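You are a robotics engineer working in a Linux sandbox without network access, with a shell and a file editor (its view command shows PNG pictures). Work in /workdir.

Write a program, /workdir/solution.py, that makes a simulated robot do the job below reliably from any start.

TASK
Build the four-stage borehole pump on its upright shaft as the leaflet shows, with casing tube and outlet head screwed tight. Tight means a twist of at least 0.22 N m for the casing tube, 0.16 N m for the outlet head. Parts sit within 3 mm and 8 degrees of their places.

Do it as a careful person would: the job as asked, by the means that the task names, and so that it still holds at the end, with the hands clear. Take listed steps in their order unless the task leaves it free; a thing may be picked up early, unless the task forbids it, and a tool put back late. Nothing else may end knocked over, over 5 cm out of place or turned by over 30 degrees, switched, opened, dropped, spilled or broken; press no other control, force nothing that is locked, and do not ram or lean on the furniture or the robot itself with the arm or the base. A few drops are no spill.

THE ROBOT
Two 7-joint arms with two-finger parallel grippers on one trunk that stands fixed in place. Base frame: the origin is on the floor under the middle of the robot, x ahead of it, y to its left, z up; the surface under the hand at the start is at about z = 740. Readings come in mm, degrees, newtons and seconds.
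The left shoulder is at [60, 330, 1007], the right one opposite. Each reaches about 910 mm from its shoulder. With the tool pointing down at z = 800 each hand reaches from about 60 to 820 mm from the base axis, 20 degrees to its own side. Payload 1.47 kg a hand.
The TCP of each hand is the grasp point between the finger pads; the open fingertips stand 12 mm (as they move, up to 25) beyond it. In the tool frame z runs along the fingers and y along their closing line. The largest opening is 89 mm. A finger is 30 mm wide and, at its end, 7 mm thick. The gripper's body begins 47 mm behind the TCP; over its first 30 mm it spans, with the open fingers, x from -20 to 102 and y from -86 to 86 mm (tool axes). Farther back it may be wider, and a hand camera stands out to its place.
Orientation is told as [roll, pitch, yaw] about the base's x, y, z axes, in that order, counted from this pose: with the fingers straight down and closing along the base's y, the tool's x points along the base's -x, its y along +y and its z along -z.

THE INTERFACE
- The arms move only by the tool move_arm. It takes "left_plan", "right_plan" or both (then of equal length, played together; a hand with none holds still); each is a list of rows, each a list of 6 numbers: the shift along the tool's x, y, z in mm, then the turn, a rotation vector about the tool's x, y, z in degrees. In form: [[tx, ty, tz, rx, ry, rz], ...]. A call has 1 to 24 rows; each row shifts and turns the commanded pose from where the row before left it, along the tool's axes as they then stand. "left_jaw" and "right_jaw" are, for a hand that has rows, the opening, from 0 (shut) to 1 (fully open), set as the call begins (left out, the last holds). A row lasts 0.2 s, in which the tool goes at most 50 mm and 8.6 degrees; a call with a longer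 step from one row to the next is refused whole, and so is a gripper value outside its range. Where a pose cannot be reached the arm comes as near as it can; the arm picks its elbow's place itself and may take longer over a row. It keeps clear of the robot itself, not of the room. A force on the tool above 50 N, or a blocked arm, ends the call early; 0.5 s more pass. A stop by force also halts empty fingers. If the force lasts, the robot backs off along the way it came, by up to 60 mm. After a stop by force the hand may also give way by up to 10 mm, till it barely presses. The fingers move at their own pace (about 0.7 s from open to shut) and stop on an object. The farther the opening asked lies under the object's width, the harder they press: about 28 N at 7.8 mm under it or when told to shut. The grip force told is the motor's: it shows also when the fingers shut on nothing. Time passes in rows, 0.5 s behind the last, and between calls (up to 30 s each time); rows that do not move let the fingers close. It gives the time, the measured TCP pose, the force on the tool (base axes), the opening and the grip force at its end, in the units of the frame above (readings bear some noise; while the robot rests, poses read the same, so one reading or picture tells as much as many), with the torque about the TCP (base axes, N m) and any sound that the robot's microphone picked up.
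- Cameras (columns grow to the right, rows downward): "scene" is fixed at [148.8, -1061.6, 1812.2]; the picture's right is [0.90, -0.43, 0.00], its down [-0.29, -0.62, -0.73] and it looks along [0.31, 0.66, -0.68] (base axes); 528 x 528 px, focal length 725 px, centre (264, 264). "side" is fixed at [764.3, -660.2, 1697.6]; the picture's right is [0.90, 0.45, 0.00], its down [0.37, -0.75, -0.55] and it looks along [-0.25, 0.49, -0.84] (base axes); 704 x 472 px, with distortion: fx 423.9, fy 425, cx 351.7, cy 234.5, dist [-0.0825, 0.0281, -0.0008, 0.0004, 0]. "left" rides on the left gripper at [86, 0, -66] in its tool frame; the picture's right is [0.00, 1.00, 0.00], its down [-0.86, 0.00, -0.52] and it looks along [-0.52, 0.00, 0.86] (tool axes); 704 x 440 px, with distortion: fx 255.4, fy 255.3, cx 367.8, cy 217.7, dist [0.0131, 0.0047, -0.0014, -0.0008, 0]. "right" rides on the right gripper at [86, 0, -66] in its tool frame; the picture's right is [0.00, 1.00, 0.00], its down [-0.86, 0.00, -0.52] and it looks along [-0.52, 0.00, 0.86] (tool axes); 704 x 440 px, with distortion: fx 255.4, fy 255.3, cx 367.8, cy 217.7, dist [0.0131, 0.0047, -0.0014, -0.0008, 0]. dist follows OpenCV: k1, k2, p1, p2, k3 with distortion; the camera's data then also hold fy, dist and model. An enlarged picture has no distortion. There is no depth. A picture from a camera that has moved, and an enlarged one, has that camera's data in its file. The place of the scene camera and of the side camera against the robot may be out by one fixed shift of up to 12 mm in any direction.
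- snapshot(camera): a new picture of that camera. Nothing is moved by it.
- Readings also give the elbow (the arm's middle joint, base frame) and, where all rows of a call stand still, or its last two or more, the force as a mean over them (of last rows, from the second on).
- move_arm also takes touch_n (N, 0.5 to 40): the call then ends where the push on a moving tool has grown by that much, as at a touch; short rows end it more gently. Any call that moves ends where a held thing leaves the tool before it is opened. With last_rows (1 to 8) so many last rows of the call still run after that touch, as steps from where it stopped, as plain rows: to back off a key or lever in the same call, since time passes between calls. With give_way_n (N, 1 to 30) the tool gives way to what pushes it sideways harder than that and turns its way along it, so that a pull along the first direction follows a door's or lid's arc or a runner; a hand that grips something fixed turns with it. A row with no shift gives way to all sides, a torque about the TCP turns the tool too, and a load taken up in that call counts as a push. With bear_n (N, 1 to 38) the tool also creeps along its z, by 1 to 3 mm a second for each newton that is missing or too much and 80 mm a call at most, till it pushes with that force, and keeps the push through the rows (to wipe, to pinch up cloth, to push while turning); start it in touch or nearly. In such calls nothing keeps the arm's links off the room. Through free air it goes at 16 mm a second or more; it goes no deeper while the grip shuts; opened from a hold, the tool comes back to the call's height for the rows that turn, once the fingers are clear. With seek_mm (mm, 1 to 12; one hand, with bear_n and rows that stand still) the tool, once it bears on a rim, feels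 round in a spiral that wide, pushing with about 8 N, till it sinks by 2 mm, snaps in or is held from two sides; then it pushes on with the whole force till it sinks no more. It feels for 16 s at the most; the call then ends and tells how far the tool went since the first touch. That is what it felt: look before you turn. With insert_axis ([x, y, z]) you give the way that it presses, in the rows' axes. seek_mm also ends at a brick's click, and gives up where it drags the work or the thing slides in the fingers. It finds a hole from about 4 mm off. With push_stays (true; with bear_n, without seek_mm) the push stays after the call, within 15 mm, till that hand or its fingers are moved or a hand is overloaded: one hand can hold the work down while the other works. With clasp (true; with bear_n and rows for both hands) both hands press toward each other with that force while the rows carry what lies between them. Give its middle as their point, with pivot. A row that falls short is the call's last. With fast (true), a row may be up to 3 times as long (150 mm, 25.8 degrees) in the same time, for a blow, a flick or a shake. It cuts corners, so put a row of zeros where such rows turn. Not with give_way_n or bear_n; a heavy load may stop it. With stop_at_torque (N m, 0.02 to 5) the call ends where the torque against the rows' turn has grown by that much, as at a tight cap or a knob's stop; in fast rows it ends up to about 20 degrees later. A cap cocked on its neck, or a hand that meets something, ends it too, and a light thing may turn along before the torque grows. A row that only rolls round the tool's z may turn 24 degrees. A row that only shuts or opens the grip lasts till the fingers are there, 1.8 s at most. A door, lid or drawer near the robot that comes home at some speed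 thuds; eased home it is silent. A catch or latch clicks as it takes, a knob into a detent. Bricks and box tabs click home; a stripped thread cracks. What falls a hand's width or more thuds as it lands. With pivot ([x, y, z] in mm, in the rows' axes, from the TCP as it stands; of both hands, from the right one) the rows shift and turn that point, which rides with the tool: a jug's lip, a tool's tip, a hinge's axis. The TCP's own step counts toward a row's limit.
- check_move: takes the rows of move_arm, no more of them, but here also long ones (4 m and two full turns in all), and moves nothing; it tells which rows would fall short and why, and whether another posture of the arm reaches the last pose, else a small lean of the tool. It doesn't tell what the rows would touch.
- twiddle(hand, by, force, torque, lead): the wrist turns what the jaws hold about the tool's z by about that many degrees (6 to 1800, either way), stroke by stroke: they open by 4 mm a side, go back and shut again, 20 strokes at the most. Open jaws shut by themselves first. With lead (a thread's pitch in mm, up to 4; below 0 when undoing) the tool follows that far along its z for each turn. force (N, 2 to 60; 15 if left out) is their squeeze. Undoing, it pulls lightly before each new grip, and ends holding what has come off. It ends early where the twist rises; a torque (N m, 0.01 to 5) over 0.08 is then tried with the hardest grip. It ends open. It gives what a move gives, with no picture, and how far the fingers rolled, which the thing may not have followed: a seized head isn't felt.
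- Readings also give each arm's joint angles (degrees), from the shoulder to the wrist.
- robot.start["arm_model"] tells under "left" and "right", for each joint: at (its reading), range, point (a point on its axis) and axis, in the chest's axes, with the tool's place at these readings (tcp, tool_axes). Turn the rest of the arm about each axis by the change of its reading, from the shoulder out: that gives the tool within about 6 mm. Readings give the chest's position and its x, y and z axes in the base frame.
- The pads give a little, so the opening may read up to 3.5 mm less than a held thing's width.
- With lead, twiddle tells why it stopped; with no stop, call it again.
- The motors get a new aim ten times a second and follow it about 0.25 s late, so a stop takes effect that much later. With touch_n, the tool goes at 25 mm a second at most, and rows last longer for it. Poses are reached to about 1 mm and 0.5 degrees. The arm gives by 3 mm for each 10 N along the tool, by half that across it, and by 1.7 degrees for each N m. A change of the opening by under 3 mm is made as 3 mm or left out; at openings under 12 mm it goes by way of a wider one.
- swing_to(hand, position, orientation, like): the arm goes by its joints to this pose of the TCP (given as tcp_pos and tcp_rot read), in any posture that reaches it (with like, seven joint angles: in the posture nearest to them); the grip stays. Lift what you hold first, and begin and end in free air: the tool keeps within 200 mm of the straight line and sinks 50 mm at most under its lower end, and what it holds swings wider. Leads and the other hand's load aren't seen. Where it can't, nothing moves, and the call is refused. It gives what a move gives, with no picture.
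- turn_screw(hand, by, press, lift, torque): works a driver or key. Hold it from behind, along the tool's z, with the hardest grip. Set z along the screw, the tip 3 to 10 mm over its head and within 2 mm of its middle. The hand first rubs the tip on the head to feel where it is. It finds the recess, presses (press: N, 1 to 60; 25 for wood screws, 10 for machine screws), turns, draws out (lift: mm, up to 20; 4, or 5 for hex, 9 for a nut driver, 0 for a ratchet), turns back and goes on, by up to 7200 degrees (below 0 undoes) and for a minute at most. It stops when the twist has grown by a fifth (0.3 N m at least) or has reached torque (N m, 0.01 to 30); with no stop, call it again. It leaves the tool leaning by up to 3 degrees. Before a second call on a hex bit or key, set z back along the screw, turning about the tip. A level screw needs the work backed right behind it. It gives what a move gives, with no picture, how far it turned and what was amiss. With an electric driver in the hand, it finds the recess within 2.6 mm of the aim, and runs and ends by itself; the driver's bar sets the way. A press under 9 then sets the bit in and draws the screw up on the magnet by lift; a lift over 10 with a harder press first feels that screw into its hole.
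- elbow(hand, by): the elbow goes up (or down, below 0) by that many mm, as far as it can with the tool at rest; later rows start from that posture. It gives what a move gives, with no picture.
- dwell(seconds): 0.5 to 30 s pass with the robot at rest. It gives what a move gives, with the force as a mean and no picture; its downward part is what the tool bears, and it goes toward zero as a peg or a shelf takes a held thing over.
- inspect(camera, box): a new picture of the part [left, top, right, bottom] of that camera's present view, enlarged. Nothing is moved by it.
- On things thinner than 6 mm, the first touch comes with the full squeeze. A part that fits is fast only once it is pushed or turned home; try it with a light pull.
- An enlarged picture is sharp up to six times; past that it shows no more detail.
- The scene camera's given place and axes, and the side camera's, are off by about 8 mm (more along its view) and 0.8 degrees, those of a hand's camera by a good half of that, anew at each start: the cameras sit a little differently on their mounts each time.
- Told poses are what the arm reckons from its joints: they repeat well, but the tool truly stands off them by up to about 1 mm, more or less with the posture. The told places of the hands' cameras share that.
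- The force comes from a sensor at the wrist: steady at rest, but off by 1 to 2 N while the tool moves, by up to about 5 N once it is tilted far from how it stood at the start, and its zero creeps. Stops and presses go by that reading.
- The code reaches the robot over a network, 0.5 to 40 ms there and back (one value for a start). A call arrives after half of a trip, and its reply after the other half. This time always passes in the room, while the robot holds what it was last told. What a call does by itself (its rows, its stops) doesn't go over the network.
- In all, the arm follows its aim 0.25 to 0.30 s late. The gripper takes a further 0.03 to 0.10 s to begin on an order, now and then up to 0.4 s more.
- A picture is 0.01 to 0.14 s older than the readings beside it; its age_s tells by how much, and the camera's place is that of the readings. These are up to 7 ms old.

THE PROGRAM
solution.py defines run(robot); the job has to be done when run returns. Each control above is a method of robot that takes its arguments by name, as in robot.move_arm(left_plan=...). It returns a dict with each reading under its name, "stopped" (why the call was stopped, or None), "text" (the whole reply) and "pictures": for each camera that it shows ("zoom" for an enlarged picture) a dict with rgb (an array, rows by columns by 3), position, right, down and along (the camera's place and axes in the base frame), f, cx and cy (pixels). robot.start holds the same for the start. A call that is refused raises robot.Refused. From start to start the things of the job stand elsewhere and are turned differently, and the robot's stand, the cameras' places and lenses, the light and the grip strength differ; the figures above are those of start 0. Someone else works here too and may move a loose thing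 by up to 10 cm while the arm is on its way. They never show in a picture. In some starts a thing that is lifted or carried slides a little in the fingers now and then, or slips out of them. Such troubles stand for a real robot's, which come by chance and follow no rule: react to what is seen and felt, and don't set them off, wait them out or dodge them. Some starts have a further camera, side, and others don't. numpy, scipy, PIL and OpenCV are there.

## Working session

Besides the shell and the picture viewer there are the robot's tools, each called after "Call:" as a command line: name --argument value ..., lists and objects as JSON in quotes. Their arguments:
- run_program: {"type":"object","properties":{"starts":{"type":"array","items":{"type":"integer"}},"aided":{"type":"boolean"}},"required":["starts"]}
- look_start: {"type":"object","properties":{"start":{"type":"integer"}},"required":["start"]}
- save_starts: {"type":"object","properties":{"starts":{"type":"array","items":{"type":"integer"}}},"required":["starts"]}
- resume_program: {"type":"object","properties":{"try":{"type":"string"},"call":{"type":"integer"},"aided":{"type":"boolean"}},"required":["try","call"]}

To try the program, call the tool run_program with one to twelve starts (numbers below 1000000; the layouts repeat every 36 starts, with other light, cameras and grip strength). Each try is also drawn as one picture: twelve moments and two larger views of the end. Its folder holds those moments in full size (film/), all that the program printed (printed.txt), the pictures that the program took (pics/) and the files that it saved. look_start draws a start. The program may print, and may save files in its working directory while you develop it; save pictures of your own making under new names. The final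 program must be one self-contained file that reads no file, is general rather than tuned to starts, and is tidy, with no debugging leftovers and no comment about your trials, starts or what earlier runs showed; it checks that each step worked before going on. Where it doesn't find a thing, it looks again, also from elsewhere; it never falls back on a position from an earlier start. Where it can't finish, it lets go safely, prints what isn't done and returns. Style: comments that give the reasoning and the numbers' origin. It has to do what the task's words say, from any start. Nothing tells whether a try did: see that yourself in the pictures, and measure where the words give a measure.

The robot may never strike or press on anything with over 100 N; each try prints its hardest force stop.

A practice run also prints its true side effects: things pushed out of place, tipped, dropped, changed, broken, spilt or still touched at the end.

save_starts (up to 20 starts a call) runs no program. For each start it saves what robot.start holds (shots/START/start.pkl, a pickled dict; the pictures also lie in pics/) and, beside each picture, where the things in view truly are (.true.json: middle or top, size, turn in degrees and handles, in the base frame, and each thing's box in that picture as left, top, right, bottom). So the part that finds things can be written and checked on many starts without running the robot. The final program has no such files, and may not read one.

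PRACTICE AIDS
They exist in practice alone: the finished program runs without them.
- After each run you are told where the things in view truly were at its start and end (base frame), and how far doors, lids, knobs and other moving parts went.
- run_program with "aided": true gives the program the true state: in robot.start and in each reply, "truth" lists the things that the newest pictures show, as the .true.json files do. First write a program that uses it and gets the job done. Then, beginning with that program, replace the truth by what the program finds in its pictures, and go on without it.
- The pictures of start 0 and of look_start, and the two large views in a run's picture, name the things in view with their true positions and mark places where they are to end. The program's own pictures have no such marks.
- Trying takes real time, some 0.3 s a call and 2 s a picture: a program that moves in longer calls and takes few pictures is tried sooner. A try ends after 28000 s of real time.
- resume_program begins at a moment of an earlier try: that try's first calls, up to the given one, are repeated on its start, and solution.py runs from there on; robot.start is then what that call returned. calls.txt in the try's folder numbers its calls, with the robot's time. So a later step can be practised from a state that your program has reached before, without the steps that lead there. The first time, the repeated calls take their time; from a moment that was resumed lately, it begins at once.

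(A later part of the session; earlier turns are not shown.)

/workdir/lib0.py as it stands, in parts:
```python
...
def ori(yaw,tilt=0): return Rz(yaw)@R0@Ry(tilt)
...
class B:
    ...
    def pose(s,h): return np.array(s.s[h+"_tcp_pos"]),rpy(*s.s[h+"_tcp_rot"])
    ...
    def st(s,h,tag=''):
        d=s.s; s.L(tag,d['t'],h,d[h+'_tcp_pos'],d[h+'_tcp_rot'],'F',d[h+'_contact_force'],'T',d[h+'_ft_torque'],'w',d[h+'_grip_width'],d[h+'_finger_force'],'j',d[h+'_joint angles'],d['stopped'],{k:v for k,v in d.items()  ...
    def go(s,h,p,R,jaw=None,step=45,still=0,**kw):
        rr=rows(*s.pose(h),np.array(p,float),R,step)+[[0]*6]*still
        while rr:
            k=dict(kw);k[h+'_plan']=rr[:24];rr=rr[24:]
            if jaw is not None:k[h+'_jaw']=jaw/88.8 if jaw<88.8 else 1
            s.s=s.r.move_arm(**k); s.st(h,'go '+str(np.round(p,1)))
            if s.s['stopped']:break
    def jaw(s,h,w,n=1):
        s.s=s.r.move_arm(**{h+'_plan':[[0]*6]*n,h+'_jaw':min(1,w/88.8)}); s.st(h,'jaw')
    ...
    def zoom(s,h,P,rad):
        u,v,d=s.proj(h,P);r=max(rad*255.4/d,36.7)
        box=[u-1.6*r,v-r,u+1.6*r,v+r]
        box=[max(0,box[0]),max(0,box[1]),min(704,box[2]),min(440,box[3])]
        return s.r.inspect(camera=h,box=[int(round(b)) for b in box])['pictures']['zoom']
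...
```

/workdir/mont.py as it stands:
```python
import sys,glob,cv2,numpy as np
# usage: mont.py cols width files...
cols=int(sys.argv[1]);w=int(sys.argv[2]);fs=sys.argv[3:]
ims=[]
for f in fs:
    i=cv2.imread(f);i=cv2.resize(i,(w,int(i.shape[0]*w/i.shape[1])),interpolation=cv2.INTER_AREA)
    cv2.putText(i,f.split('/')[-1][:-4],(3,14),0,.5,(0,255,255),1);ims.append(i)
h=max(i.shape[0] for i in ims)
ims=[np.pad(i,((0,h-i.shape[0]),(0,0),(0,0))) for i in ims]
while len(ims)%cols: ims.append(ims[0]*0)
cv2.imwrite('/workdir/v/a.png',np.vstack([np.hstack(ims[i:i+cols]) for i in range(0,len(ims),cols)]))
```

View /workdir/v/a.png

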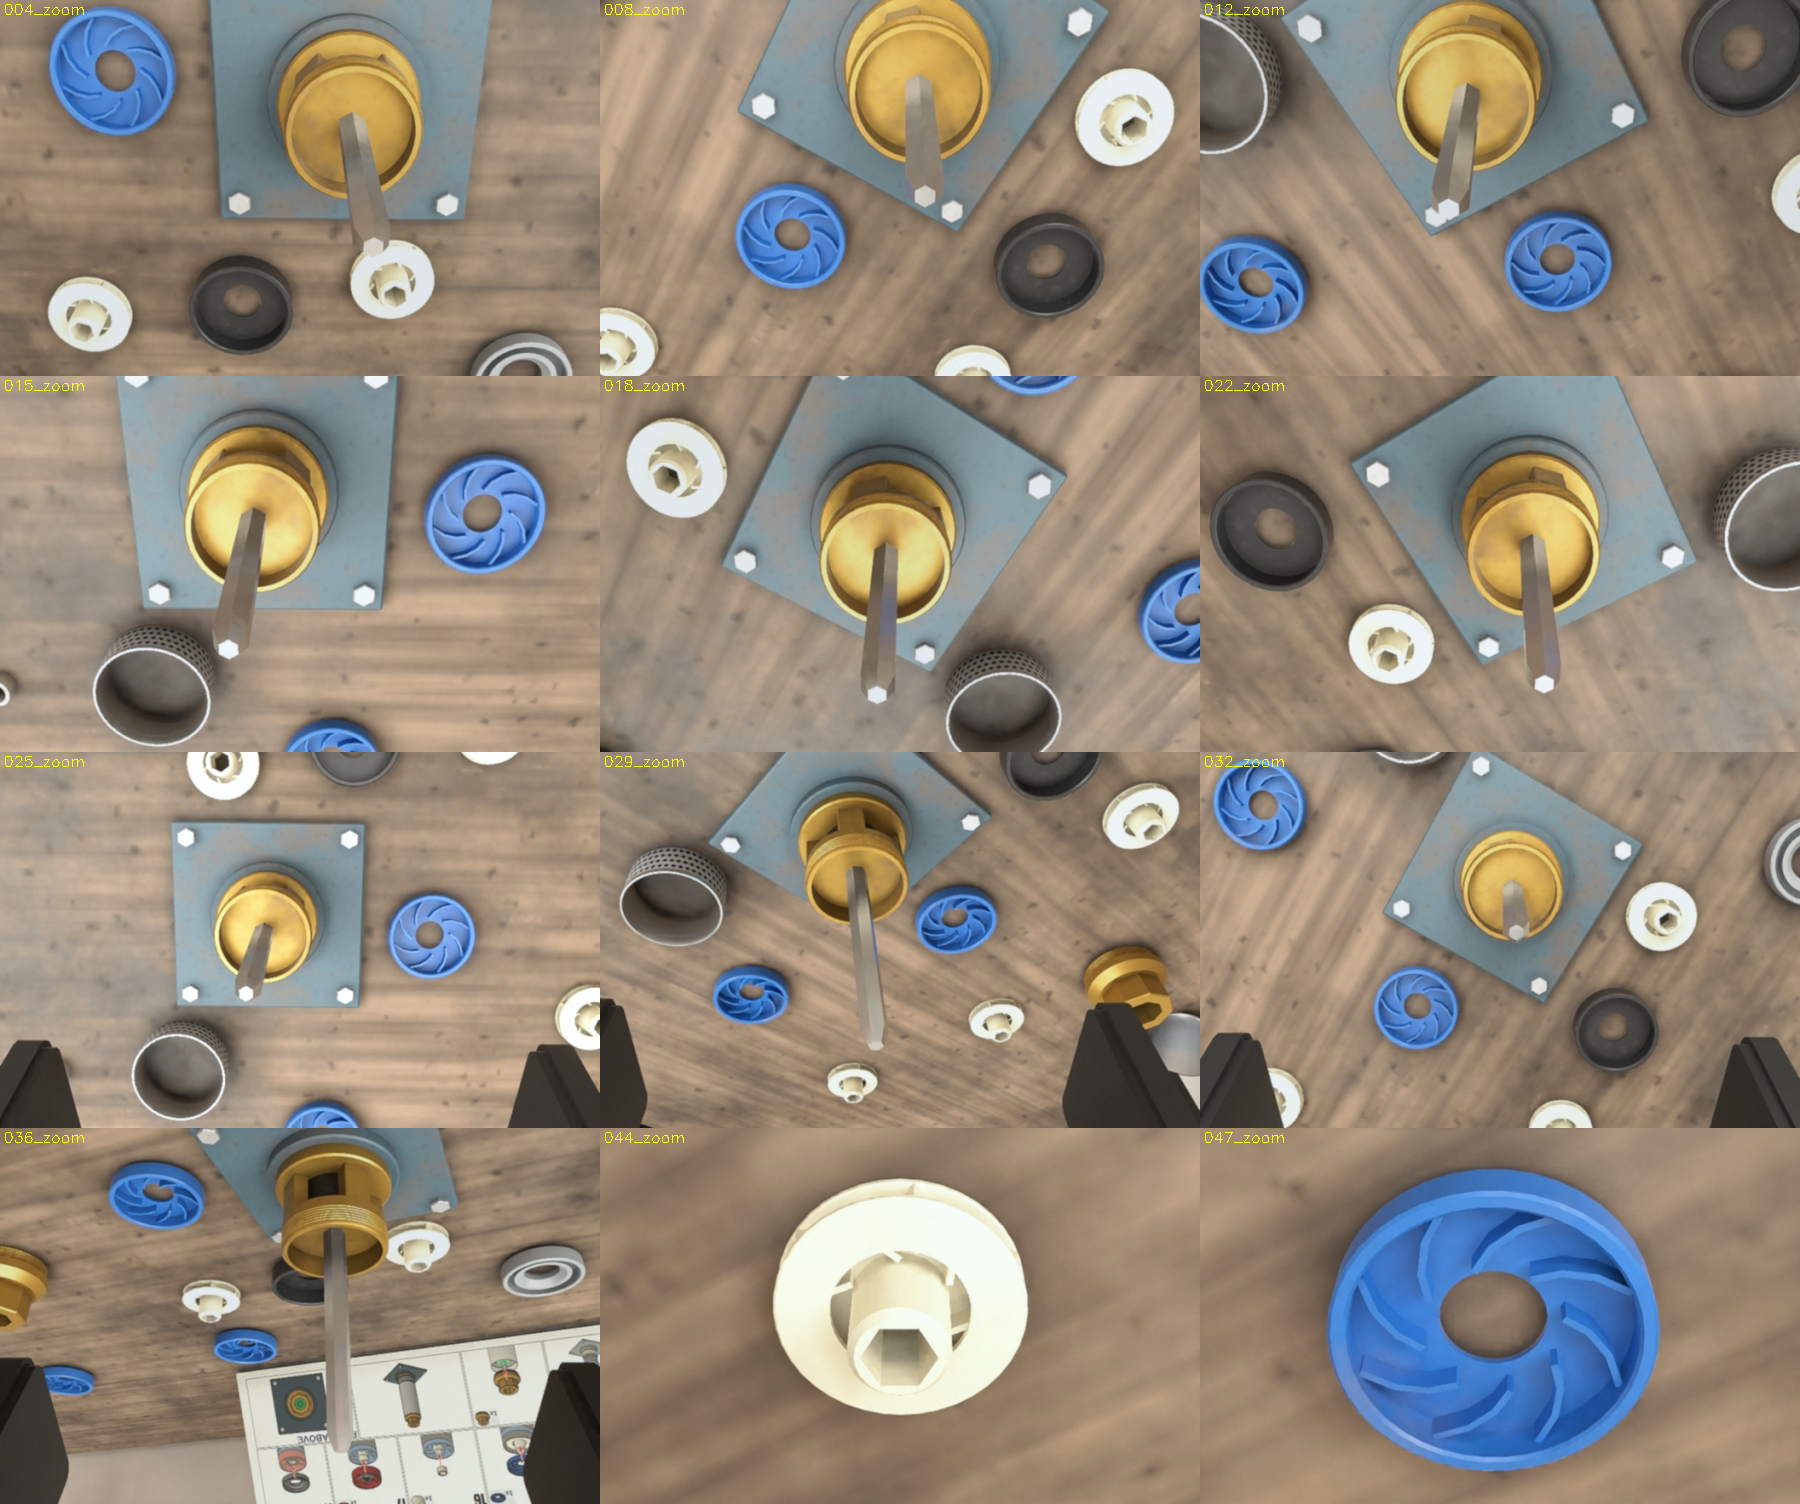

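```bash
cd /workdir; cat > cal0.py <<'EOF'
import numpy as np, cv2, json, glob, time
from scipy.spatial.transform import Rotation as Rot
from scipy.optimize import least_squares
class View:
    def __init__(s,pic,fix=None):
        s.rgb=pic['rgb'];s.told_c=np.array(pic['position'],float)
        A=np.array([pic['right'],pic['down'],pic['along']],float).T
        s.told_A=Rot.from_matrix(A).as_matrix()
        s.K=np.array([[pic['f'],0,pic['cx']],[0,pic.get('fy',pic['f']),pic['cy']],[0,0,1.]])
        s.dist=np.array(pic.get('dist',np.zeros(5)),float)
        s.correct(np.zeros(6) if fix is None else fix)
    def correct(s,fix):
        s.c=s.told_c+s.told_A@fix[:3];s.A=s.told_A@Rot.from_rotvec(np.radians(fix[3:6])).as_matrix()
    def project(s,P):
        q=(np.asarray(P,float)-s.c)@s.A;z=np.maximum(q[...,2],1e-3);x=q[...,0]/z;y=q[...,1]/z
        k1,k2,p1,p2,k3=s.dist;r2=np.minimum(x*x+y*y,4);g=1+r2*(k1+r2*(k2+r2*k3))
        xd=x*g+2*p1*x*y+p2*(r2+2*x*x);yd=y*g+p1*(r2+2*y*y)+2*p2*x*y
        return np.stack([s.K[0,0]*xd+s.K[0,2]-OFF,s.K[1,1]*yd+s.K[1,2]-OFF],-1)
    def rays(s,uv):
        n=cv2.undistortPoints(np.asarray(uv,float).reshape(-1,1,2)+OFF,s.K,s.dist).reshape(-1,2)
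        return np.c_[n,np.ones(len(n))]@s.A.T
    def hit(s,uv,z):
        d=s.rays(uv);return s.c+d*((z-s.c[2])/d[:,2])[:,None]
    def ortho(s,x0,y0,nx,ny,res,z):
        X,Y=np.meshgrid(x0+res*np.arange(nx),y0+res*np.arange(ny))
        uv=s.project(np.stack([X,Y,np.full_like(X,z)],-1)).astype(np.float32)
        h,w=s.rgb.shape[:2]
        ok=(uv[...,0]>1)&(uv[...,0]<w-2)&(uv[...,1]>1)&(uv[...,1]<h-2)
        return cv2.remap(s.rgb,uv[...,0],uv[...,1],cv2.INTER_LINEAR),ok
OFF=0.5
def load(f,fix=None):
    j=json.load(open(f[:-4]+'.json'));j['rgb']=cv2.imread(f)[...,::-1].copy();return View(j,fix)
def match(views,x0,y0,n,res,R=12,S=14):
    O=[]
    for v in views:
        im,ok=v.ortho(x0,y0,n,n,res,740.)
        g=np.log(cv2.cvtColor(im,cv2.COLOR_RGB2GRAY).astype(np.float32)+10)
        g=cv2.GaussianBlur(g,(0,0),1.)-cv2.GaussianBlur(g,(0,0),5)
        f=im.astype(np.float32)+1
        rg=cv2.GaussianBlur(np.log(f[...,0]/f[...,2]),(0,0),1.5);L=cv2.GaussianBlur(np.log(f.sum(2)),(0,0),1.5)
        wood=ok&(abs(rg-np.median(rg[ok]))<.17)&(abs(L-np.median(L[ok]))<.55)
        m=cv2.erode(wood.astype(np.uint8),np.ones((2*R+7,2*R+7),np.uint8),borderValue=0)
        m[:R+S+1]=m[-R-S-1:]=0;m[:,:R+S+1]=m[:,-R-S-1:]=0
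        O.append((g,m))
    M=[]
    for i in range(len(views)):
        for j in range(i+1,len(views)):
            m=O[i][1]&O[j][1]
            pts=cv2.goodFeaturesToTrack(O[i][0],60,.05,R,mask=m,blockSize=9)
            if pts is None: continue
            A=[];Bq=[]
            for x,y in pts.reshape(-1,2).astype(int):
                c=cv2.matchTemplate(O[j][0][y-R-S:y+R+S+1,x-R-S:x+R+S+1],O[i][0][y-R:y+R+1,x-R:x+R+1],cv2.TM_CCOEFF_NORMED)
                _,mx,_,(a,b)=cv2.minMaxLoc(c)
                if mx<.8 or not(0<a<2*S and 0<b<2*S):continue
                w=c[b-1:b+2,a-1:a+2].astype(float)
                g=np.array([w[1,2]-w[1,0],w[2,1]-w[0,1]])/2
                hxy=(w[2,2]+w[0,0]-w[0,2]-w[2,0])/4
                H=np.array([[w[1,2]+w[1,0]-2*w[1,1],hxy],[hxy,w[2,1]+w[0,1]-2*w[1,1]]])
                if np.linalg.det(H)<=0: continue
                d=-np.linalg.solve(H,g)
                if abs(d).max()>1: continue
                A.append([x0+res*x,y0+res*y,740]);Bq.append([x0+res*(x+a-S+d[0]),y0+res*(y+b-S+d[1]),740])
            if len(A)>3: M.append((i,j,views[i].project(A),views[j].project(Bq)))
    return M
def solve(views,M,x=None,zfree=True):
    def res(x):
        for v in views:v.correct(x)
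        return np.concatenate([(views[i].hit(a,740+x[6])-views[j].hit(b,740+x[6]))[:,:2].ravel() for i,j,a,b in M]+[x[:3]/50,x[3:6]/5,[x[6]/(50 if zfree else .001)]])
    r=least_squares(res,np.zeros(7) if x is None else x,loss='soft_l1',f_scale=.3)
    e=res(r.x)
    return r.x,np.median(abs(e)),len(e)//2
if __name__=='__main__':
    np.set_printoptions(precision=2,suppress=True,linewidth=200)
    d='runs/006_start0/pics/'
    R=sorted(glob.glob(d+'*right.png'));Z=sorted(glob.glob(d+'*zoom.png'))
    for name,fs,res in (('full yaw',R[1:7],1.),('full all',R[0:13],1.),('zoom yaw',Z[:6],.6),('zoom all',Z[:10],.6)):
        t=time.time()
        V=[load(f) for f in fs];n=int(640/res) if res==1 else 600
        x=None
        for it in range(2):
            M=match(V,569-n*res/2,-80-n*res/2,n,res,S=int(16/res) if it==0 else 4)
            x,e,k=solve(V,M,x,zfree='all' in name)
        print(name,x,e,k,time.time()-t)
        print([ (i,j,len(a),np.round(np.median((V[i].hit(a,740+x[6])-V[j].hit(b,740+x[6]))[:,:2],0),1).tolist()) for i,j,a,b in M if i<2])
EOF
python3 cal0.py
```

```text
full yaw [ 0.58 -7.76 16.69 -0.09 -0.12 -0.59  0.  ] 0.15551714697210173 880 1.5407700538635254
[(0, 1, 57, [0.2, -0.1]), (0, 2, 59, [0.2, -0.1]), (0, 3, 56, [0.2, -0.2]), (0, 4, 53, [0.2, 0.2]), (0, 5, 59, [0.6, 0.2]), (1, 2, 60, [0.0, 0.0]), (1, 3, 60, [0.1, -0.0]), (1, 4, 60, [-0.1, 0.1]), (1, 5, 59, [0.2, 0.2])]
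full all [ 0.96 -1.47 -6.56 -0.09 -0.21 -0.49 -1.11] 0.21266537718031486 4383 4.496264934539795
[(0, 1, 55, [0.1, 0.1]), (0, 2, 58, [0.3, -0.0]), (0, 3, 59, [0.3, -0.1]), (0, 4, 54, [0.2, -0.1]), (0, 5, 51, [-0.1, -0.1]), (0, 6, 55, [0.3, 0.1]), (0, 7, 50, [0.2, 0.1]), (0, 8, 52, [-0.3, 0.3]), (0, 9, 56, [0.2, -0.1]), (0, 10, 57, [0.5, 0.1]), (0, 11, 60, [0.4, 0.1]), (0, 12, 60, [0.3, -0.0]), (1, 2, 56, [0.3, -0.1]), (1, 3, 58, [0.3, -0.1]), (1, 4, 55, [0.2, -0.2]), (1, 5, 52, [0.0, 0.0]), (1, 6, 58, [0.5, 0.1]), (1, 7, 57, [0.2, 0.3]), (1, 8, 55, [0.1, 0.3]), (1, 9, 58, [0.3, -0.2]), (1, 10, 55, [0.4, 0.1]), (1, 11, 58, [0.2, 0.1]), (1, 12, 57, [0.0, -0.1])]
zoom yaw [-2.52 -5.42  9.99 -0.03  0.91 -2.2   0.  ] 0.1225735458536974 236 1.0718224048614502
[(0, 1, 20, [0.3, -0.0]), (0, 2, 16, [0.2, -0.1]), (0, 3, 8, [0.1, 0.1]), (0, 4, 8, [0.1, 0.1]), (0, 5, 22, [0.2, 0.4]), (1, 2, 26, [-0.1, 0.1]), (1, 3, 11, [0.1, 0.3]), (1, 4, 5, [-0.1, 0.1]), (1, 5, 11, [0.0, 0.0])]
zoom all [ 1.08 -0.96 -6.83 -0.02 -0.23 -0.44 -1.11] 0.14242431020954882 1137 2.3195741176605225
[(0, 1, 23, [0.3, -0.0]), (0, 2, 19, [0.2, -0.0]), (0, 3, 11, [0.1, 0.2]), (0, 4, 11, [0.1, -0.0]), (0, 5, 26, [0.2, 0.3]), (0, 6, 28, [-0.0, 0.2]), (0, 7, 20, [0.2, 0.2]), (0, 8, 33, [0.2, 0.3]), (0, 9, 28, [0.2, 0.1]), (1, 2, 25, [-0.1, 0.1]), (1, 3, 12, [0.1, 0.3]), (1, 4, 7, [-0.1, 0.1]), (1, 5, 11, [-0.1, 0.1]), (1, 6, 30, [-0.2, 0.2]), (1, 7, 24, [-0.2, 0.2]), (1, 8, 43, [-0.1, 0.3]), (1, 9, 38, [-0.1, 0.1])]
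```

```bash
cd /workdir; cat > meas.py <<'EOF'
from cal0 import *
from scipy.ndimage import map_coordinates, maximum_filter
def grads(v,s=1.):
    g=cv2.GaussianBlur(np.sqrt(v.rgb.astype(np.float32)),(0,0),s)
    v.gx=cv2.Sobel(g,cv2.CV_32F,1,0)/8;v.gy=cv2.Sobel(g,cv2.CV_32F,0,1)/8
def samp(im,uv):
    sh=uv.shape[:-1];uv=uv.reshape(-1,sh[-1],2).astype(np.float32)
    return cv2.remap(im,uv[...,0],uv[...,1],cv2.INTER_LINEAR).reshape(*sh,-1)
def energy(V,c,r,z,n=120):
    a=np.linspace(0,2*np.pi,n,endpoint=False);E=0
    r=np.asarray(r,float)[...,None];z=np.asarray(z,float)[...,None]
    P=np.stack(np.broadcast_arrays(c[0]+r*np.cos(a),c[1]+r*np.sin(a),z+0*a),-1)
    for v in V:
        uv=v.project(P);t=np.roll(uv,-1,-2)-np.roll(uv,1,-2);t/=np.linalg.norm(t,axis=-1,keepdims=True)+1e-9
        e=np.linalg.norm(samp(v.gx,uv)*t[...,1:2]-samp(v.gy,uv)*t[...,0:1],axis=-1)
        E=E+np.minimum(e,.6).mean(-1)
    return E/len(V)
def rz(V,c,rr,zz,top=14):
    E=np.array([energy(V,c,rr,np.full(len(rr),z)) for z in zz])
    m=(maximum_filter(E,(9,5))==E);idx=np.argwhere(m);idx=sorted(idx,key=lambda i:-E[tuple(i)])[:top]
    print([(round(float(rr[j]),2),round(float(zz[i]),1),round(float(E[i,j]),2)) for i,j in idx])
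    return E
def tri(VU):
    A=0;b=0
    for v,uv in VU:
        d=v.rays([uv])[0];d/=np.linalg.norm(d);M=np.eye(3)-np.outer(d,d);A=A+M;b=b+M@v.c
    p=np.linalg.solve(A,b);return p,[np.round(v.project(p)-uv,1) for v,uv in VU]
EOF
python3 - <<'EOF'
from meas import *
from scipy.optimize import minimize
d='runs/006_start0/pics/';Z=sorted(glob.glob(d+'*zoom.png'))
fix=np.array([1.02,-1.2,-6.7,-.05,-.22,-.46])
V=[load(f,fix) for f in Z[:10]]
k=704/600
tips=[(374,245),(925-600,196),(1448-1200,209),(228,649-376),(877-600,694-376),(1544-1200,684-376),(246,993-752),(875-600,1046-752),(1516-1200,933-752)]
p,e=tri([(v,np.array(t)*k) for v,t in zip(V,tips)]);print(p,e)
for v in V:grads(v)
E=rz(V,p,np.arange(2,40,.1),np.arange(738,815,.25),24)
cv2.imwrite('v/a.png',cv2.resize((E[::-1]/E.max()*255).astype(np.uint8),None,fx=1.2,fy=3))
EOF
```

```text
[565.55056739 -60.05700928 895.89765293] [array([-1.6,  1.7]), array([-0.5,  0.6]), array([0.8, 0.2]), array([ 0.2, -0.7]), array([-0.1, -0. ]), array([ 0.1, -0.2]), array([-0.5,  0.8]), array([-0.9, -0.2]), array([-0.1, -1.3])]
[(26.0, 799.0, 0.55), (24.0, 799.0, 0.5), (31.2, 760.8, 0.49), (27.0, 797.2, 0.48), (31.0, 762.2, 0.48), (31.4, 754.5, 0.46), (27.3, 789.2, 0.46), (27.8, 793.8, 0.45), (25.4, 795.0, 0.44), (23.8, 786.5, 0.43), (24.3, 785.8, 0.43), (5.6, 787.8, 0.43), (25.4, 781.8, 0.41), (26.1, 780.0, 0.4), (27.3, 784.0, 0.39), (24.7, 802.8, 0.38), (29.3, 783.5, 0.36), (35.1, 750.0, 0.35), (27.0, 770.0, 0.34), (27.0, 767.0, 0.34), (36.0, 752.5, 0.34), (36.7, 747.8, 0.32), (22.6, 803.2, 0.32), (5.8, 800.5, 0.3)]
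```

```bash
cd /workdir; python3 - <<'EOF'
from meas import *
d='runs/006_start0/pics/';R=sorted(glob.glob(d+'*right.png'))
fix=np.array([1.02,-1.2,-6.7,-.05,-.22,-.46])
out=[]
for f in (R[0],R[7]):
    v=load(f,fix)
    im,ok=v.ortho(250,-700,750,1200,1.,750.)
    im=im*ok[...,None]
    im=np.ascontiguousarray(im.transpose(1,0,2)[::-1,::-1,::-1])
    for x in range(300,1000,100): cv2.putText(im,str(x),(0,999-x),0,.4,(0,255,255));cv2.line(im,(0,999-x),(1200,999-x),(0,255,255))
    for y in range(-600,500,100): cv2.putText(im,str(y),(499-y,740),0,.4,(0,255,255));cv2.line(im,(499-y,0),(499-y,750),(0,255,255))
    out.append(im)
cv2.imwrite('v/a.png',np.vstack(out))
EOF
```

```text
(no output)
```

View /workdir/v/a.png

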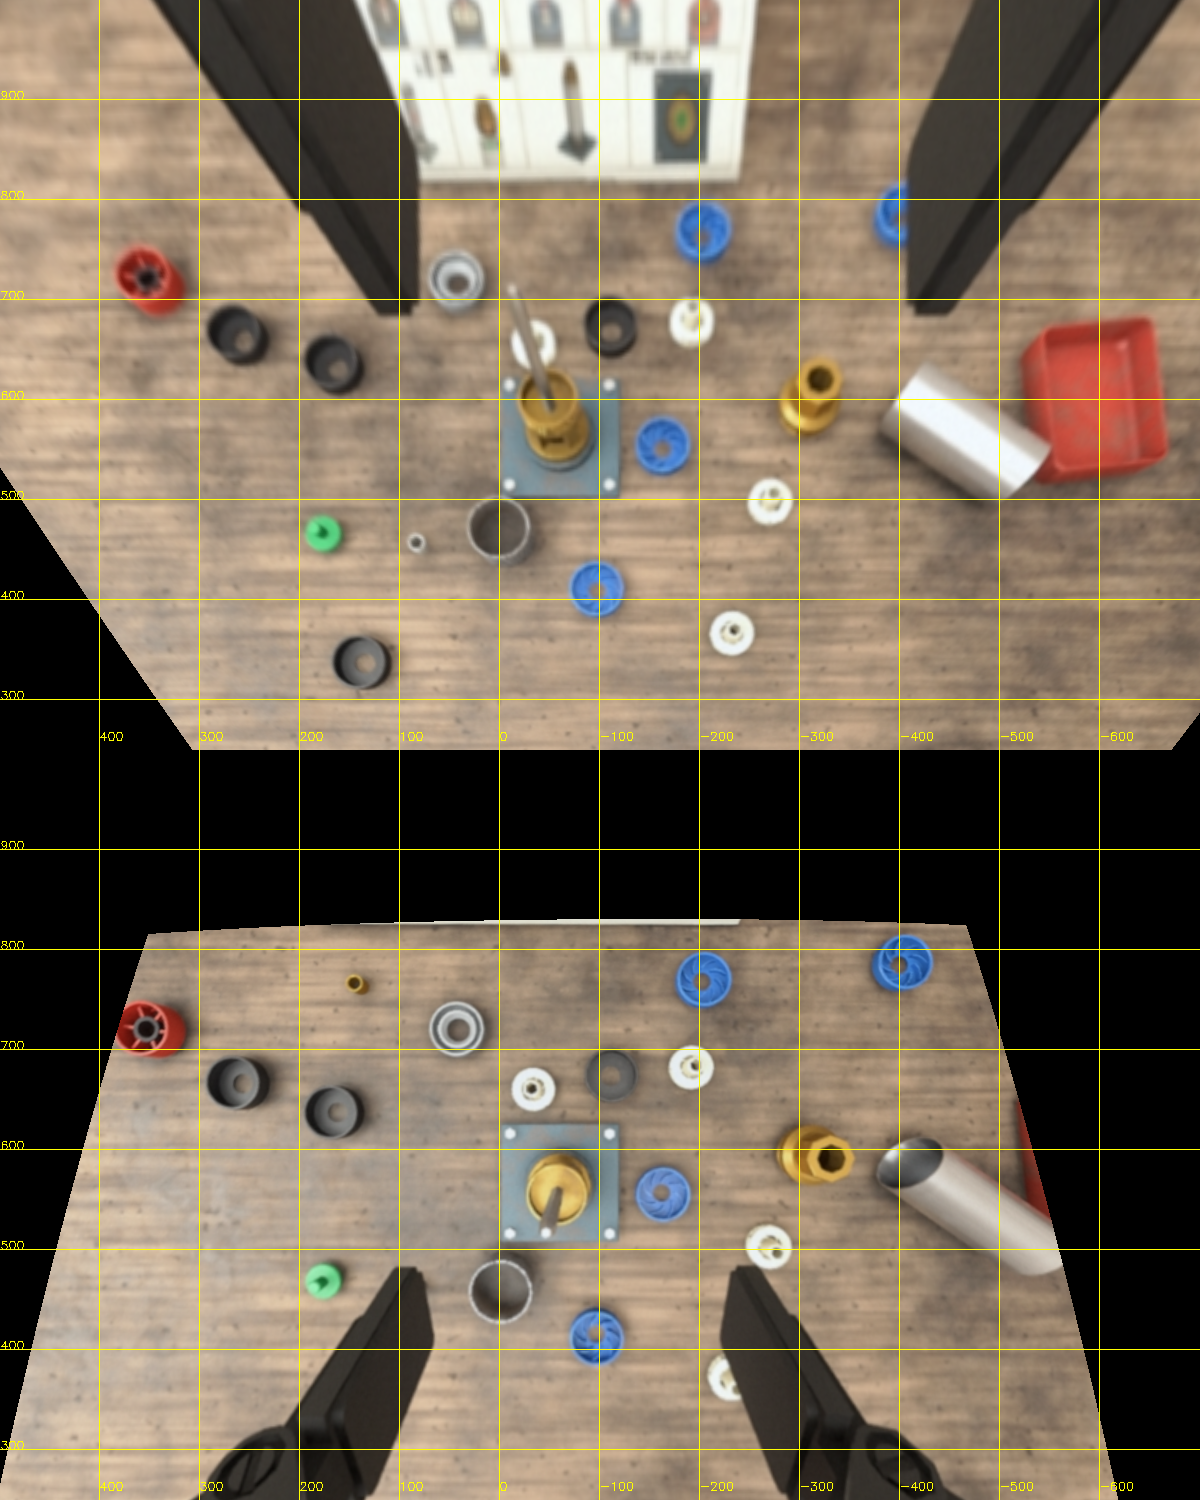

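```bash
cd /workdir; cat > solution.py <<'EOF'
import sys; sys.path.insert(0,'/workdir')
from lib0 import *
def run(robot):
    b=B(robot)
    # left calibration
    for p,yaw,tilt in (((480,230,1000),10,0),((480,230,1000),70,20),((480,230,900),130,0),((480,230,1000),190,10),((430,260,880),100,-15)):
        b.go("left",p,ori(yaw,tilt)); robot.snapshot(camera="left")
    b.go("left",(450,300,1050),ori(90))
    b.go("right",(400,-360,1000),ori(-90)); b.go("right",(400,-360,790),ori(-90))
    for w in (88.8,70,60,52,42,30,16,0):
        b.jaw("right",w)
        b.go("right",(400,-360,745),ori(-90),step=3,touch_n=3,still=0)
        b.s=robot.move_arm(right_plan=[[0]*6]*3);b.st("right","TOUCH")
        b.go("right",(400,-360,775),ori(-90))
    b.jaw("right",88.8)
    b.go("right",(400,-360,1000),ori(-90))
    b.go("right",(565.5,-60,1000),ori(-90))
    b.go("right",(565.5,-60,870),ori(-90))
    b.go("right",(565.5,-60,830),ori(-90),step=3,touch_n=3)
    b.s=robot.move_arm(right_plan=[[0]*6]*3);b.st("right","PALM")
    robot.inspect(camera="scene",box=[170,150,330,310])
    b.go("right",(565.5,-60,1000),ori(-90))
    # side pictures of right gripper
    b.go("right",(450,-120,1000),ori(-180))
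    b.go("left",(450,200,1030),ori(90,121))
    robot.snapshot(camera="left"); b.zoom("left",(470,-120,1090),150)
    b.go("right",(450,-120,1000),ori(-270))
    b.zoom("left",(450,-120,1090),150)
    b.jaw("right",54);b.zoom("left",(450,-120,1050),90)
    b.jaw("right",16);b.zoom("left",(450,-120,1050),90)
    b.jaw("right",88.8)
    b.go("right",(450,-120,1000),ori(-90))
    b.go("left",(480,170,1060),ori(90,100))
    for p,w,z in (((673,-111),70,765),((554,-164),70,765),((500,-272),40,778),((596,-305),70,790)):
        b.go("right",(*p,950),ori(-90),jaw=w)
        b.go("right",(*p,z+30),ori(-90))
        b.go("right",(*p,z),ori(-90))
        b.jaw("right",0)
        b.go("right",(*p,950),ori(-90))
        b.zoom("right",b.pose("right")[0]+[0,0,-15],35)
        for t,yaw in ((10,-90),(90,-90),(45,-90)):
            R=ori(yaw,t)
            b.go("right",(480,-20,1060),R)
            b.zoom("left",np.array((480,-20,1060))+R[:,2]*20,35)
        b.go("right",(*p,950),ori(-90))
        b.go("right",(*p,z+30),ori(-90))
        b.go("right",(*p,z+.5),ori(-90))
        b.jaw("right",w)
        b.go("right",(*p,950),ori(-90))
EOF
```

```text
(no output)
```

Call:
run_program --starts '[0]'

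```text
start 0: the program ran to its end; ended at 137 s after 134 calls; force stops 0; side effects: none; picture: runs/007_start0/film.png
truly, at the start (base frame, mm): strainer ring middle [465.0, -4.0, 753.0], turned -54.0 degrees; thrust spacer middle [765.0, 145.0, 746.0], turned -2.0 degrees; stage cup middle [673.0, -111.0, 748.0], turned 96.0 degrees; stage impeller middle [682.0, -193.0, 750.0], turned 100.0 degrees; stage diffuser middle [410.0, -97.0, 746.0], turned 165.0 degrees; stage cup middle [636.0, 167.0, 748.0], turned -103.0 degrees; stage impeller middle [660.0, -33.0, 750.0], turned 37.0 degrees; stage diffuser middle [787.0, -406.0, 746.0], turned -4.0 degrees; stage cup middle [337.0, 139.0, 748.0], turned 57.0 degrees; stage impeller middle [500.0, -272.0, 750.0], turned 70.0 degrees; stage diffuser middle [770.0, -204.0, 746.0], turned 54.0 degrees; stage cup middle [665.0, 263.0, 748.0], turned -99.0 degrees; stage impeller middle [367.0, -234.0, 750.0], turned 150.0 degrees; stage diffuser middle [554.0, -164.0, 746.0], turned -37.0 degrees; bearing sleeve middle [457.0, 83.0, 745.0], turned -76.0 degrees; bearing spider middle [718.0, 349.0, 749.0], turned -159.0 degrees
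truly, at the end (base frame, mm): strainer ring middle [465.0, -4.0, 753.0], turned -54.0 degrees; thrust spacer middle [765.0, 145.0, 746.0], turned -2.0 degrees; stage cup middle [673.0, -111.0, 748.0], turned 96.0 degrees; stage impeller middle [682.0, -193.0, 750.0], turned 100.0 degrees; stage diffuser middle [410.0, -97.0, 746.0], turned 165.0 degrees; stage cup middle [636.0, 167.0, 748.0], turned -103.0 degrees; stage impeller middle [660.0, -33.0, 750.0], turned 37.0 degrees; stage diffuser middle [787.0, -406.0, 746.0], turned -4.0 degrees; stage cup middle [337.0, 139.0, 748.0], turned 57.0 degrees; stage impeller middle [500.0, -272.0, 750.0], turned 70.0 degrees; stage diffuser middle [770.0, -204.0, 746.0], turned 54.0 degrees; stage cup middle [665.0, 263.0, 748.0], turned -99.0 degrees; stage impeller middle [367.0, -234.0, 750.0], turned 150.0 degrees; stage diffuser middle [554.0, -164.0, 746.0], turned -37.0 degrees; bearing sleeve middle [457.0, 83.0, 745.0], turned -76.0 degrees; bearing spider middle [718.0, 349.0, 749.0], turned -159.0 degrees
```

```bash
cd /workdir; d=$(ls -d runs/* | tail -1); grep -E "TOUCH|PALM|jaw" $d/log.txt | cut -c1-140; grep -v "None {}" $d/log.txt | cut -d']' -f7- | cut -c1-200| head -5;  ls $d/pics/*.png | xargs -n1 basename | tr '\n' ' '; python3 mont.py 3 700 $(ls $d/pics/*zoom.png | head -5) $(ls $d/pics/*left.png | tail -1)
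```

```text
jaw 18.2 right [401.0, -360.8, 790.5] [0.1, -0.2, -89.8] F [0.0, 0.1, 0.1] T [-0.03, -0.01, 0.0] w 88.8 0.0 j [42.9, -4.9, -49.3, 155.0, -8.
TOUCH 23.0 right [399.3, -360.3, 752.3] [0.1, -0.2, -89.8] F [0.0, 0.0, 0.7] T [-0.01, 0.02, 0.01] w 88.8 0.1 j [42.8, 6.7, -45.1, 155.4, 13
jaw 25.0 right [400.7, -359.9, 774.8] [0.0, 0.2, -90.1] F [0.0, 0.0, -0.1] T [-0.01, 0.0, 0.0] w 69.9 0.1 j [44.6, -0.1, -49.7, 155.3, 0.2, 
TOUCH 28.1 right [400.0, -359.9, 758.6] [0.0, 0.2, -90.1] F [0.1, -0.1, 0.5] T [-0.02, 0.0, 0.01] w 69.9 0.2 j [44.0, 4.9, -47.1, 155.4, 10.
jaw 29.8 right [399.9, -360.0, 774.7] [0.0, -0.3, -90.1] F [-0.3, 0.3, -0.3] T [-0.04, -0.03, -0.01] w 60.0 0.0 j [44.7, -0.3, -49.8, 155.5,
TOUCH 32.9 right [399.3, -359.7, 761.1] [0.0, -0.3, -90.1] F [-0.1, -0.2, 0.1] T [0.01, 0.0, 0.0] w 60.0 0.1 j [44.5, 4.0, -47.9, 155.6, 7.2
jaw 34.6 right [400.7, -360.5, 774.6] [-0.2, 0.4, -89.9] F [-0.1, -0.1, -0.1] T [0.01, 0.0, 0.0] w 51.9 0.2 j [44.4, 0.1, -49.5, 155.1, 1.0,
TOUCH 37.5 right [400.4, -359.9, 762.4] [0.1, 0.1, -89.8] F [-0.3, -0.3, 0.9] T [-0.03, 0.01, 0.01] w 51.9 0.1 j [44.3, 3.7, -48.0, 155.4, 7
jaw 39.3 right [400.1, -359.7, 774.6] [0.1, -0.1, -89.9] F [-0.1, 0.2, -0.1] T [-0.03, -0.01, 0.0] w 42.0 0.2 j [44.5, -0.3, -49.6, 155.5, -
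TOUCH 42.1 right [399.9, -359.9, 763.8] [0.1, 0.0, -89.9] F [-0.1, -0.2, 0.6] T [-0.01, -0.01, 0.01] w 42.0 0.0 j [44.5, 3.3, -48.3, 155.5, 
jaw 43.8 right [399.4, -359.8, 774.7] [-0.1, 0.0, -90.1] F [-0.2, -0.1, 0.0] T [0.0, -0.02, -0.01] w 30.0 0.1 j [44.5, -0.3, -49.6, 155.5, -
TOUCH 46.6 right [400.6, -360.1, 764.8] [-0.1, 0.0, -90.2] F [-0.1, -0.1, 0.5] T [-0.03, -0.03, -0.01] w 30.0 0.1 j [44.5, 3.1, -48.4, 155.3
jaw 48.3 right [399.5, -360.6, 775.0] [-0.1, 0.0, -90.2] F [-0.3, 0.3, -0.2] T [-0.04, -0.04, 0.0] w 15.9 0.1 j [44.4, -0.4, -49.7, 155.5, -
TOUCH 51.2 right [400.2, -359.6, 765.0] [0.0, 0.0, -90.2] F [-0.1, 0.1, 0.2] T [-0.02, -0.02, 0.0] w 15.9 0.0 j [44.6, 2.9, -48.5, 155.4, 5.
jaw 53.0 right [399.8, -360.4, 775.0] [0.0, 0.0, -89.7] F [-0.1, 0.2, -0.1] T [-0.04, -0.02, -0.01] w 0.0 22.6 j [44.4, -0.4, -49.7, 155.5, 
TOUCH 55.9 right [399.5, -360.2, 764.4] [0.0, 0.0, -89.7] F [0.1, -0.1, 0.2] T [0.0, 0.0, 0.01] w 0.0 22.6 j [44.5, 3.1, -48.4, 155.5, 6.0, 
jaw 58.0 right [400.3, -360.4, 774.9] [0.0, 0.0, -90.2] F [-0.1, 0.0, -0.2] T [-0.01, -0.01, 0.0] w 88.8 0.2 j [44.5, -0.2, -49.7, 155.4, -0
PALM 67.4 right [566.0, -59.5, 850.1] [0.1, 0.2, -89.9] F [-0.3, -0.1, 0.1] T [0.01, -0.04, 0.0] w 88.8 0.1 j [47.5, 28.6, -22.5, 100.7, 13.
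jaw 81.4 right [450.0, -120.5, 1000.9] [-0.1, -0.1, 90.0] F [-0.1, 0.2, -0.1] T [-0.04, -0.02, 0.0] w 54.0 0.0 j [51.4, -6.9, -22.1, 118.4, 
jaw 82.6 right [450.0, -120.5, 1000.9] [-0.1, -0.1, 90.0] F [-0.1, 0.3, -0.1] T [-0.04, -0.02, 0.0] w 15.9 0.1 j [51.4, -6.9, -22.1, 118.4, 
jaw 84.0 right [450.0, -120.5, 1000.9] [-0.1, -0.1, 90.0] F [-0.2, 0.2, -0.1] T [-0.03, -0.02, 0.0] w 88.8 0.0 j [51.4, -6.9, -22.1, 118.4, 
jaw 94.6 right [449.9, -120.3, 1000.4] [-0.1, -0.1, -24.1] F [-0.1, 0.2, -0.3] T [-0.03, -0.02, 0.0] w 0.0 22.1 j [-104.5, -104.5, 38.8, 109
jaw 101.5 right [449.9, -120.3, 1000.4] [-0.1, -0.1, -24.2] F [-0.1, 0.1, -0.1] T [-0.02, -0.02, 0.0] w 69.9 0.1 j [-104.5, -104.5, 38.8, 10
jaw 106.0 right [449.9, -120.3, 1000.4] [-0.1, -0.1, -24.1] F [-0.1, 0.0, -0.2] T [0.0, -0.03, 0.0] w 0.0 20.6 j [-104.5, -104.5, 38.8, 109.
jaw 112.8 right [449.8, -120.3, 1000.5] [-0.1, -0.1, -24.1] F [0.0, 0.2, -0.1] T [-0.03, -0.01, 0.0] w 69.9 0.0 j [-104.5, -104.5, 38.8, 109
jaw 117.6 right [449.6, -123.2, 994.9] [-0.6, 0.4, -24.6] F [-0.2, 0.1, -0.3] T [-0.01, -0.03, 0.0] w 0.0 22.2 j [-105.3, -105.6, 38.6, 110.
jaw 124.3 right [448.0, -125.0, 991.9] [-0.6, 0.9, -25.1] F [0.0, 0.4, 0.1] T [-0.05, 0.0, -0.01] w 39.9 0.1 j [-109.3, -108.8, 34.7, 110.7,
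jaw 129.3 right [448.7, -127.0, 987.6] [-1.4, 1.2, -25.2] F [-0.1, 0.2, -0.1] T [-0.03, -0.01, 0.0] w 0.0 22.0 j [-109.3, -109.2, 35.2, 110.
jaw 136.1 right [449.5, -130.9, 981.2] [-1.8, 1.7, -25.8] F [0.1, 0.2, -0.1] T [-0.03, 0.02, -0.01] w 69.9 0.0 j [-110.1, -110.2, 35.2, 110.
 stopped in row 16 (right hand): the force on the tool changed by as much as was asked; the commanded pose now lies on the row's line, as far along as the tool got {'stopped in row 16 (right hand)': "
 stopped in row 7 (right hand): the force on the tool changed by as much as was asked; the commanded pose now lies on the row's line, as far along as the tool got {'stopped in row 7 (right hand)': "th
 stopped in row 7 (right hand): the force on the tool changed by as much as was asked; the commanded pose now lies on the row's line, as far along as the tool got {'stopped in row 7 (right hand)': "th
 stopped in row 6 (right hand): the force on the tool changed by as much as was asked; the commanded pose now lies on the row's line, as far along as the tool got {'stopped in row 6 (right hand)': "th
 stopped in row 6 (right hand): the force on the tool changed by as much as was asked; the commanded pose now lies on the row's line, as far along as the tool got {'stopped in row 6 (right hand)': "th
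000_left.png 000_right.png 000_scene.png 000_side.png 002_left.png 004_left.png 007_left.png 009_left.png 012_left.png 064_zoom.png 069_left.png 070_zoom.png 073_zoom.png 075_zoom.png 077_zoom.png 088_zoom.png 090_zoom.png 092_zoom.png 094_zoom.png 107_zoom.png 109_zoom.png 111_zoom.png 113_zoom.png 125_zoom.png 128_zoom.png 130_zoom.png 132_zoom.png 144_zoom.png 146_zoom.png 148_zoom.png 150_zoom.png 
```

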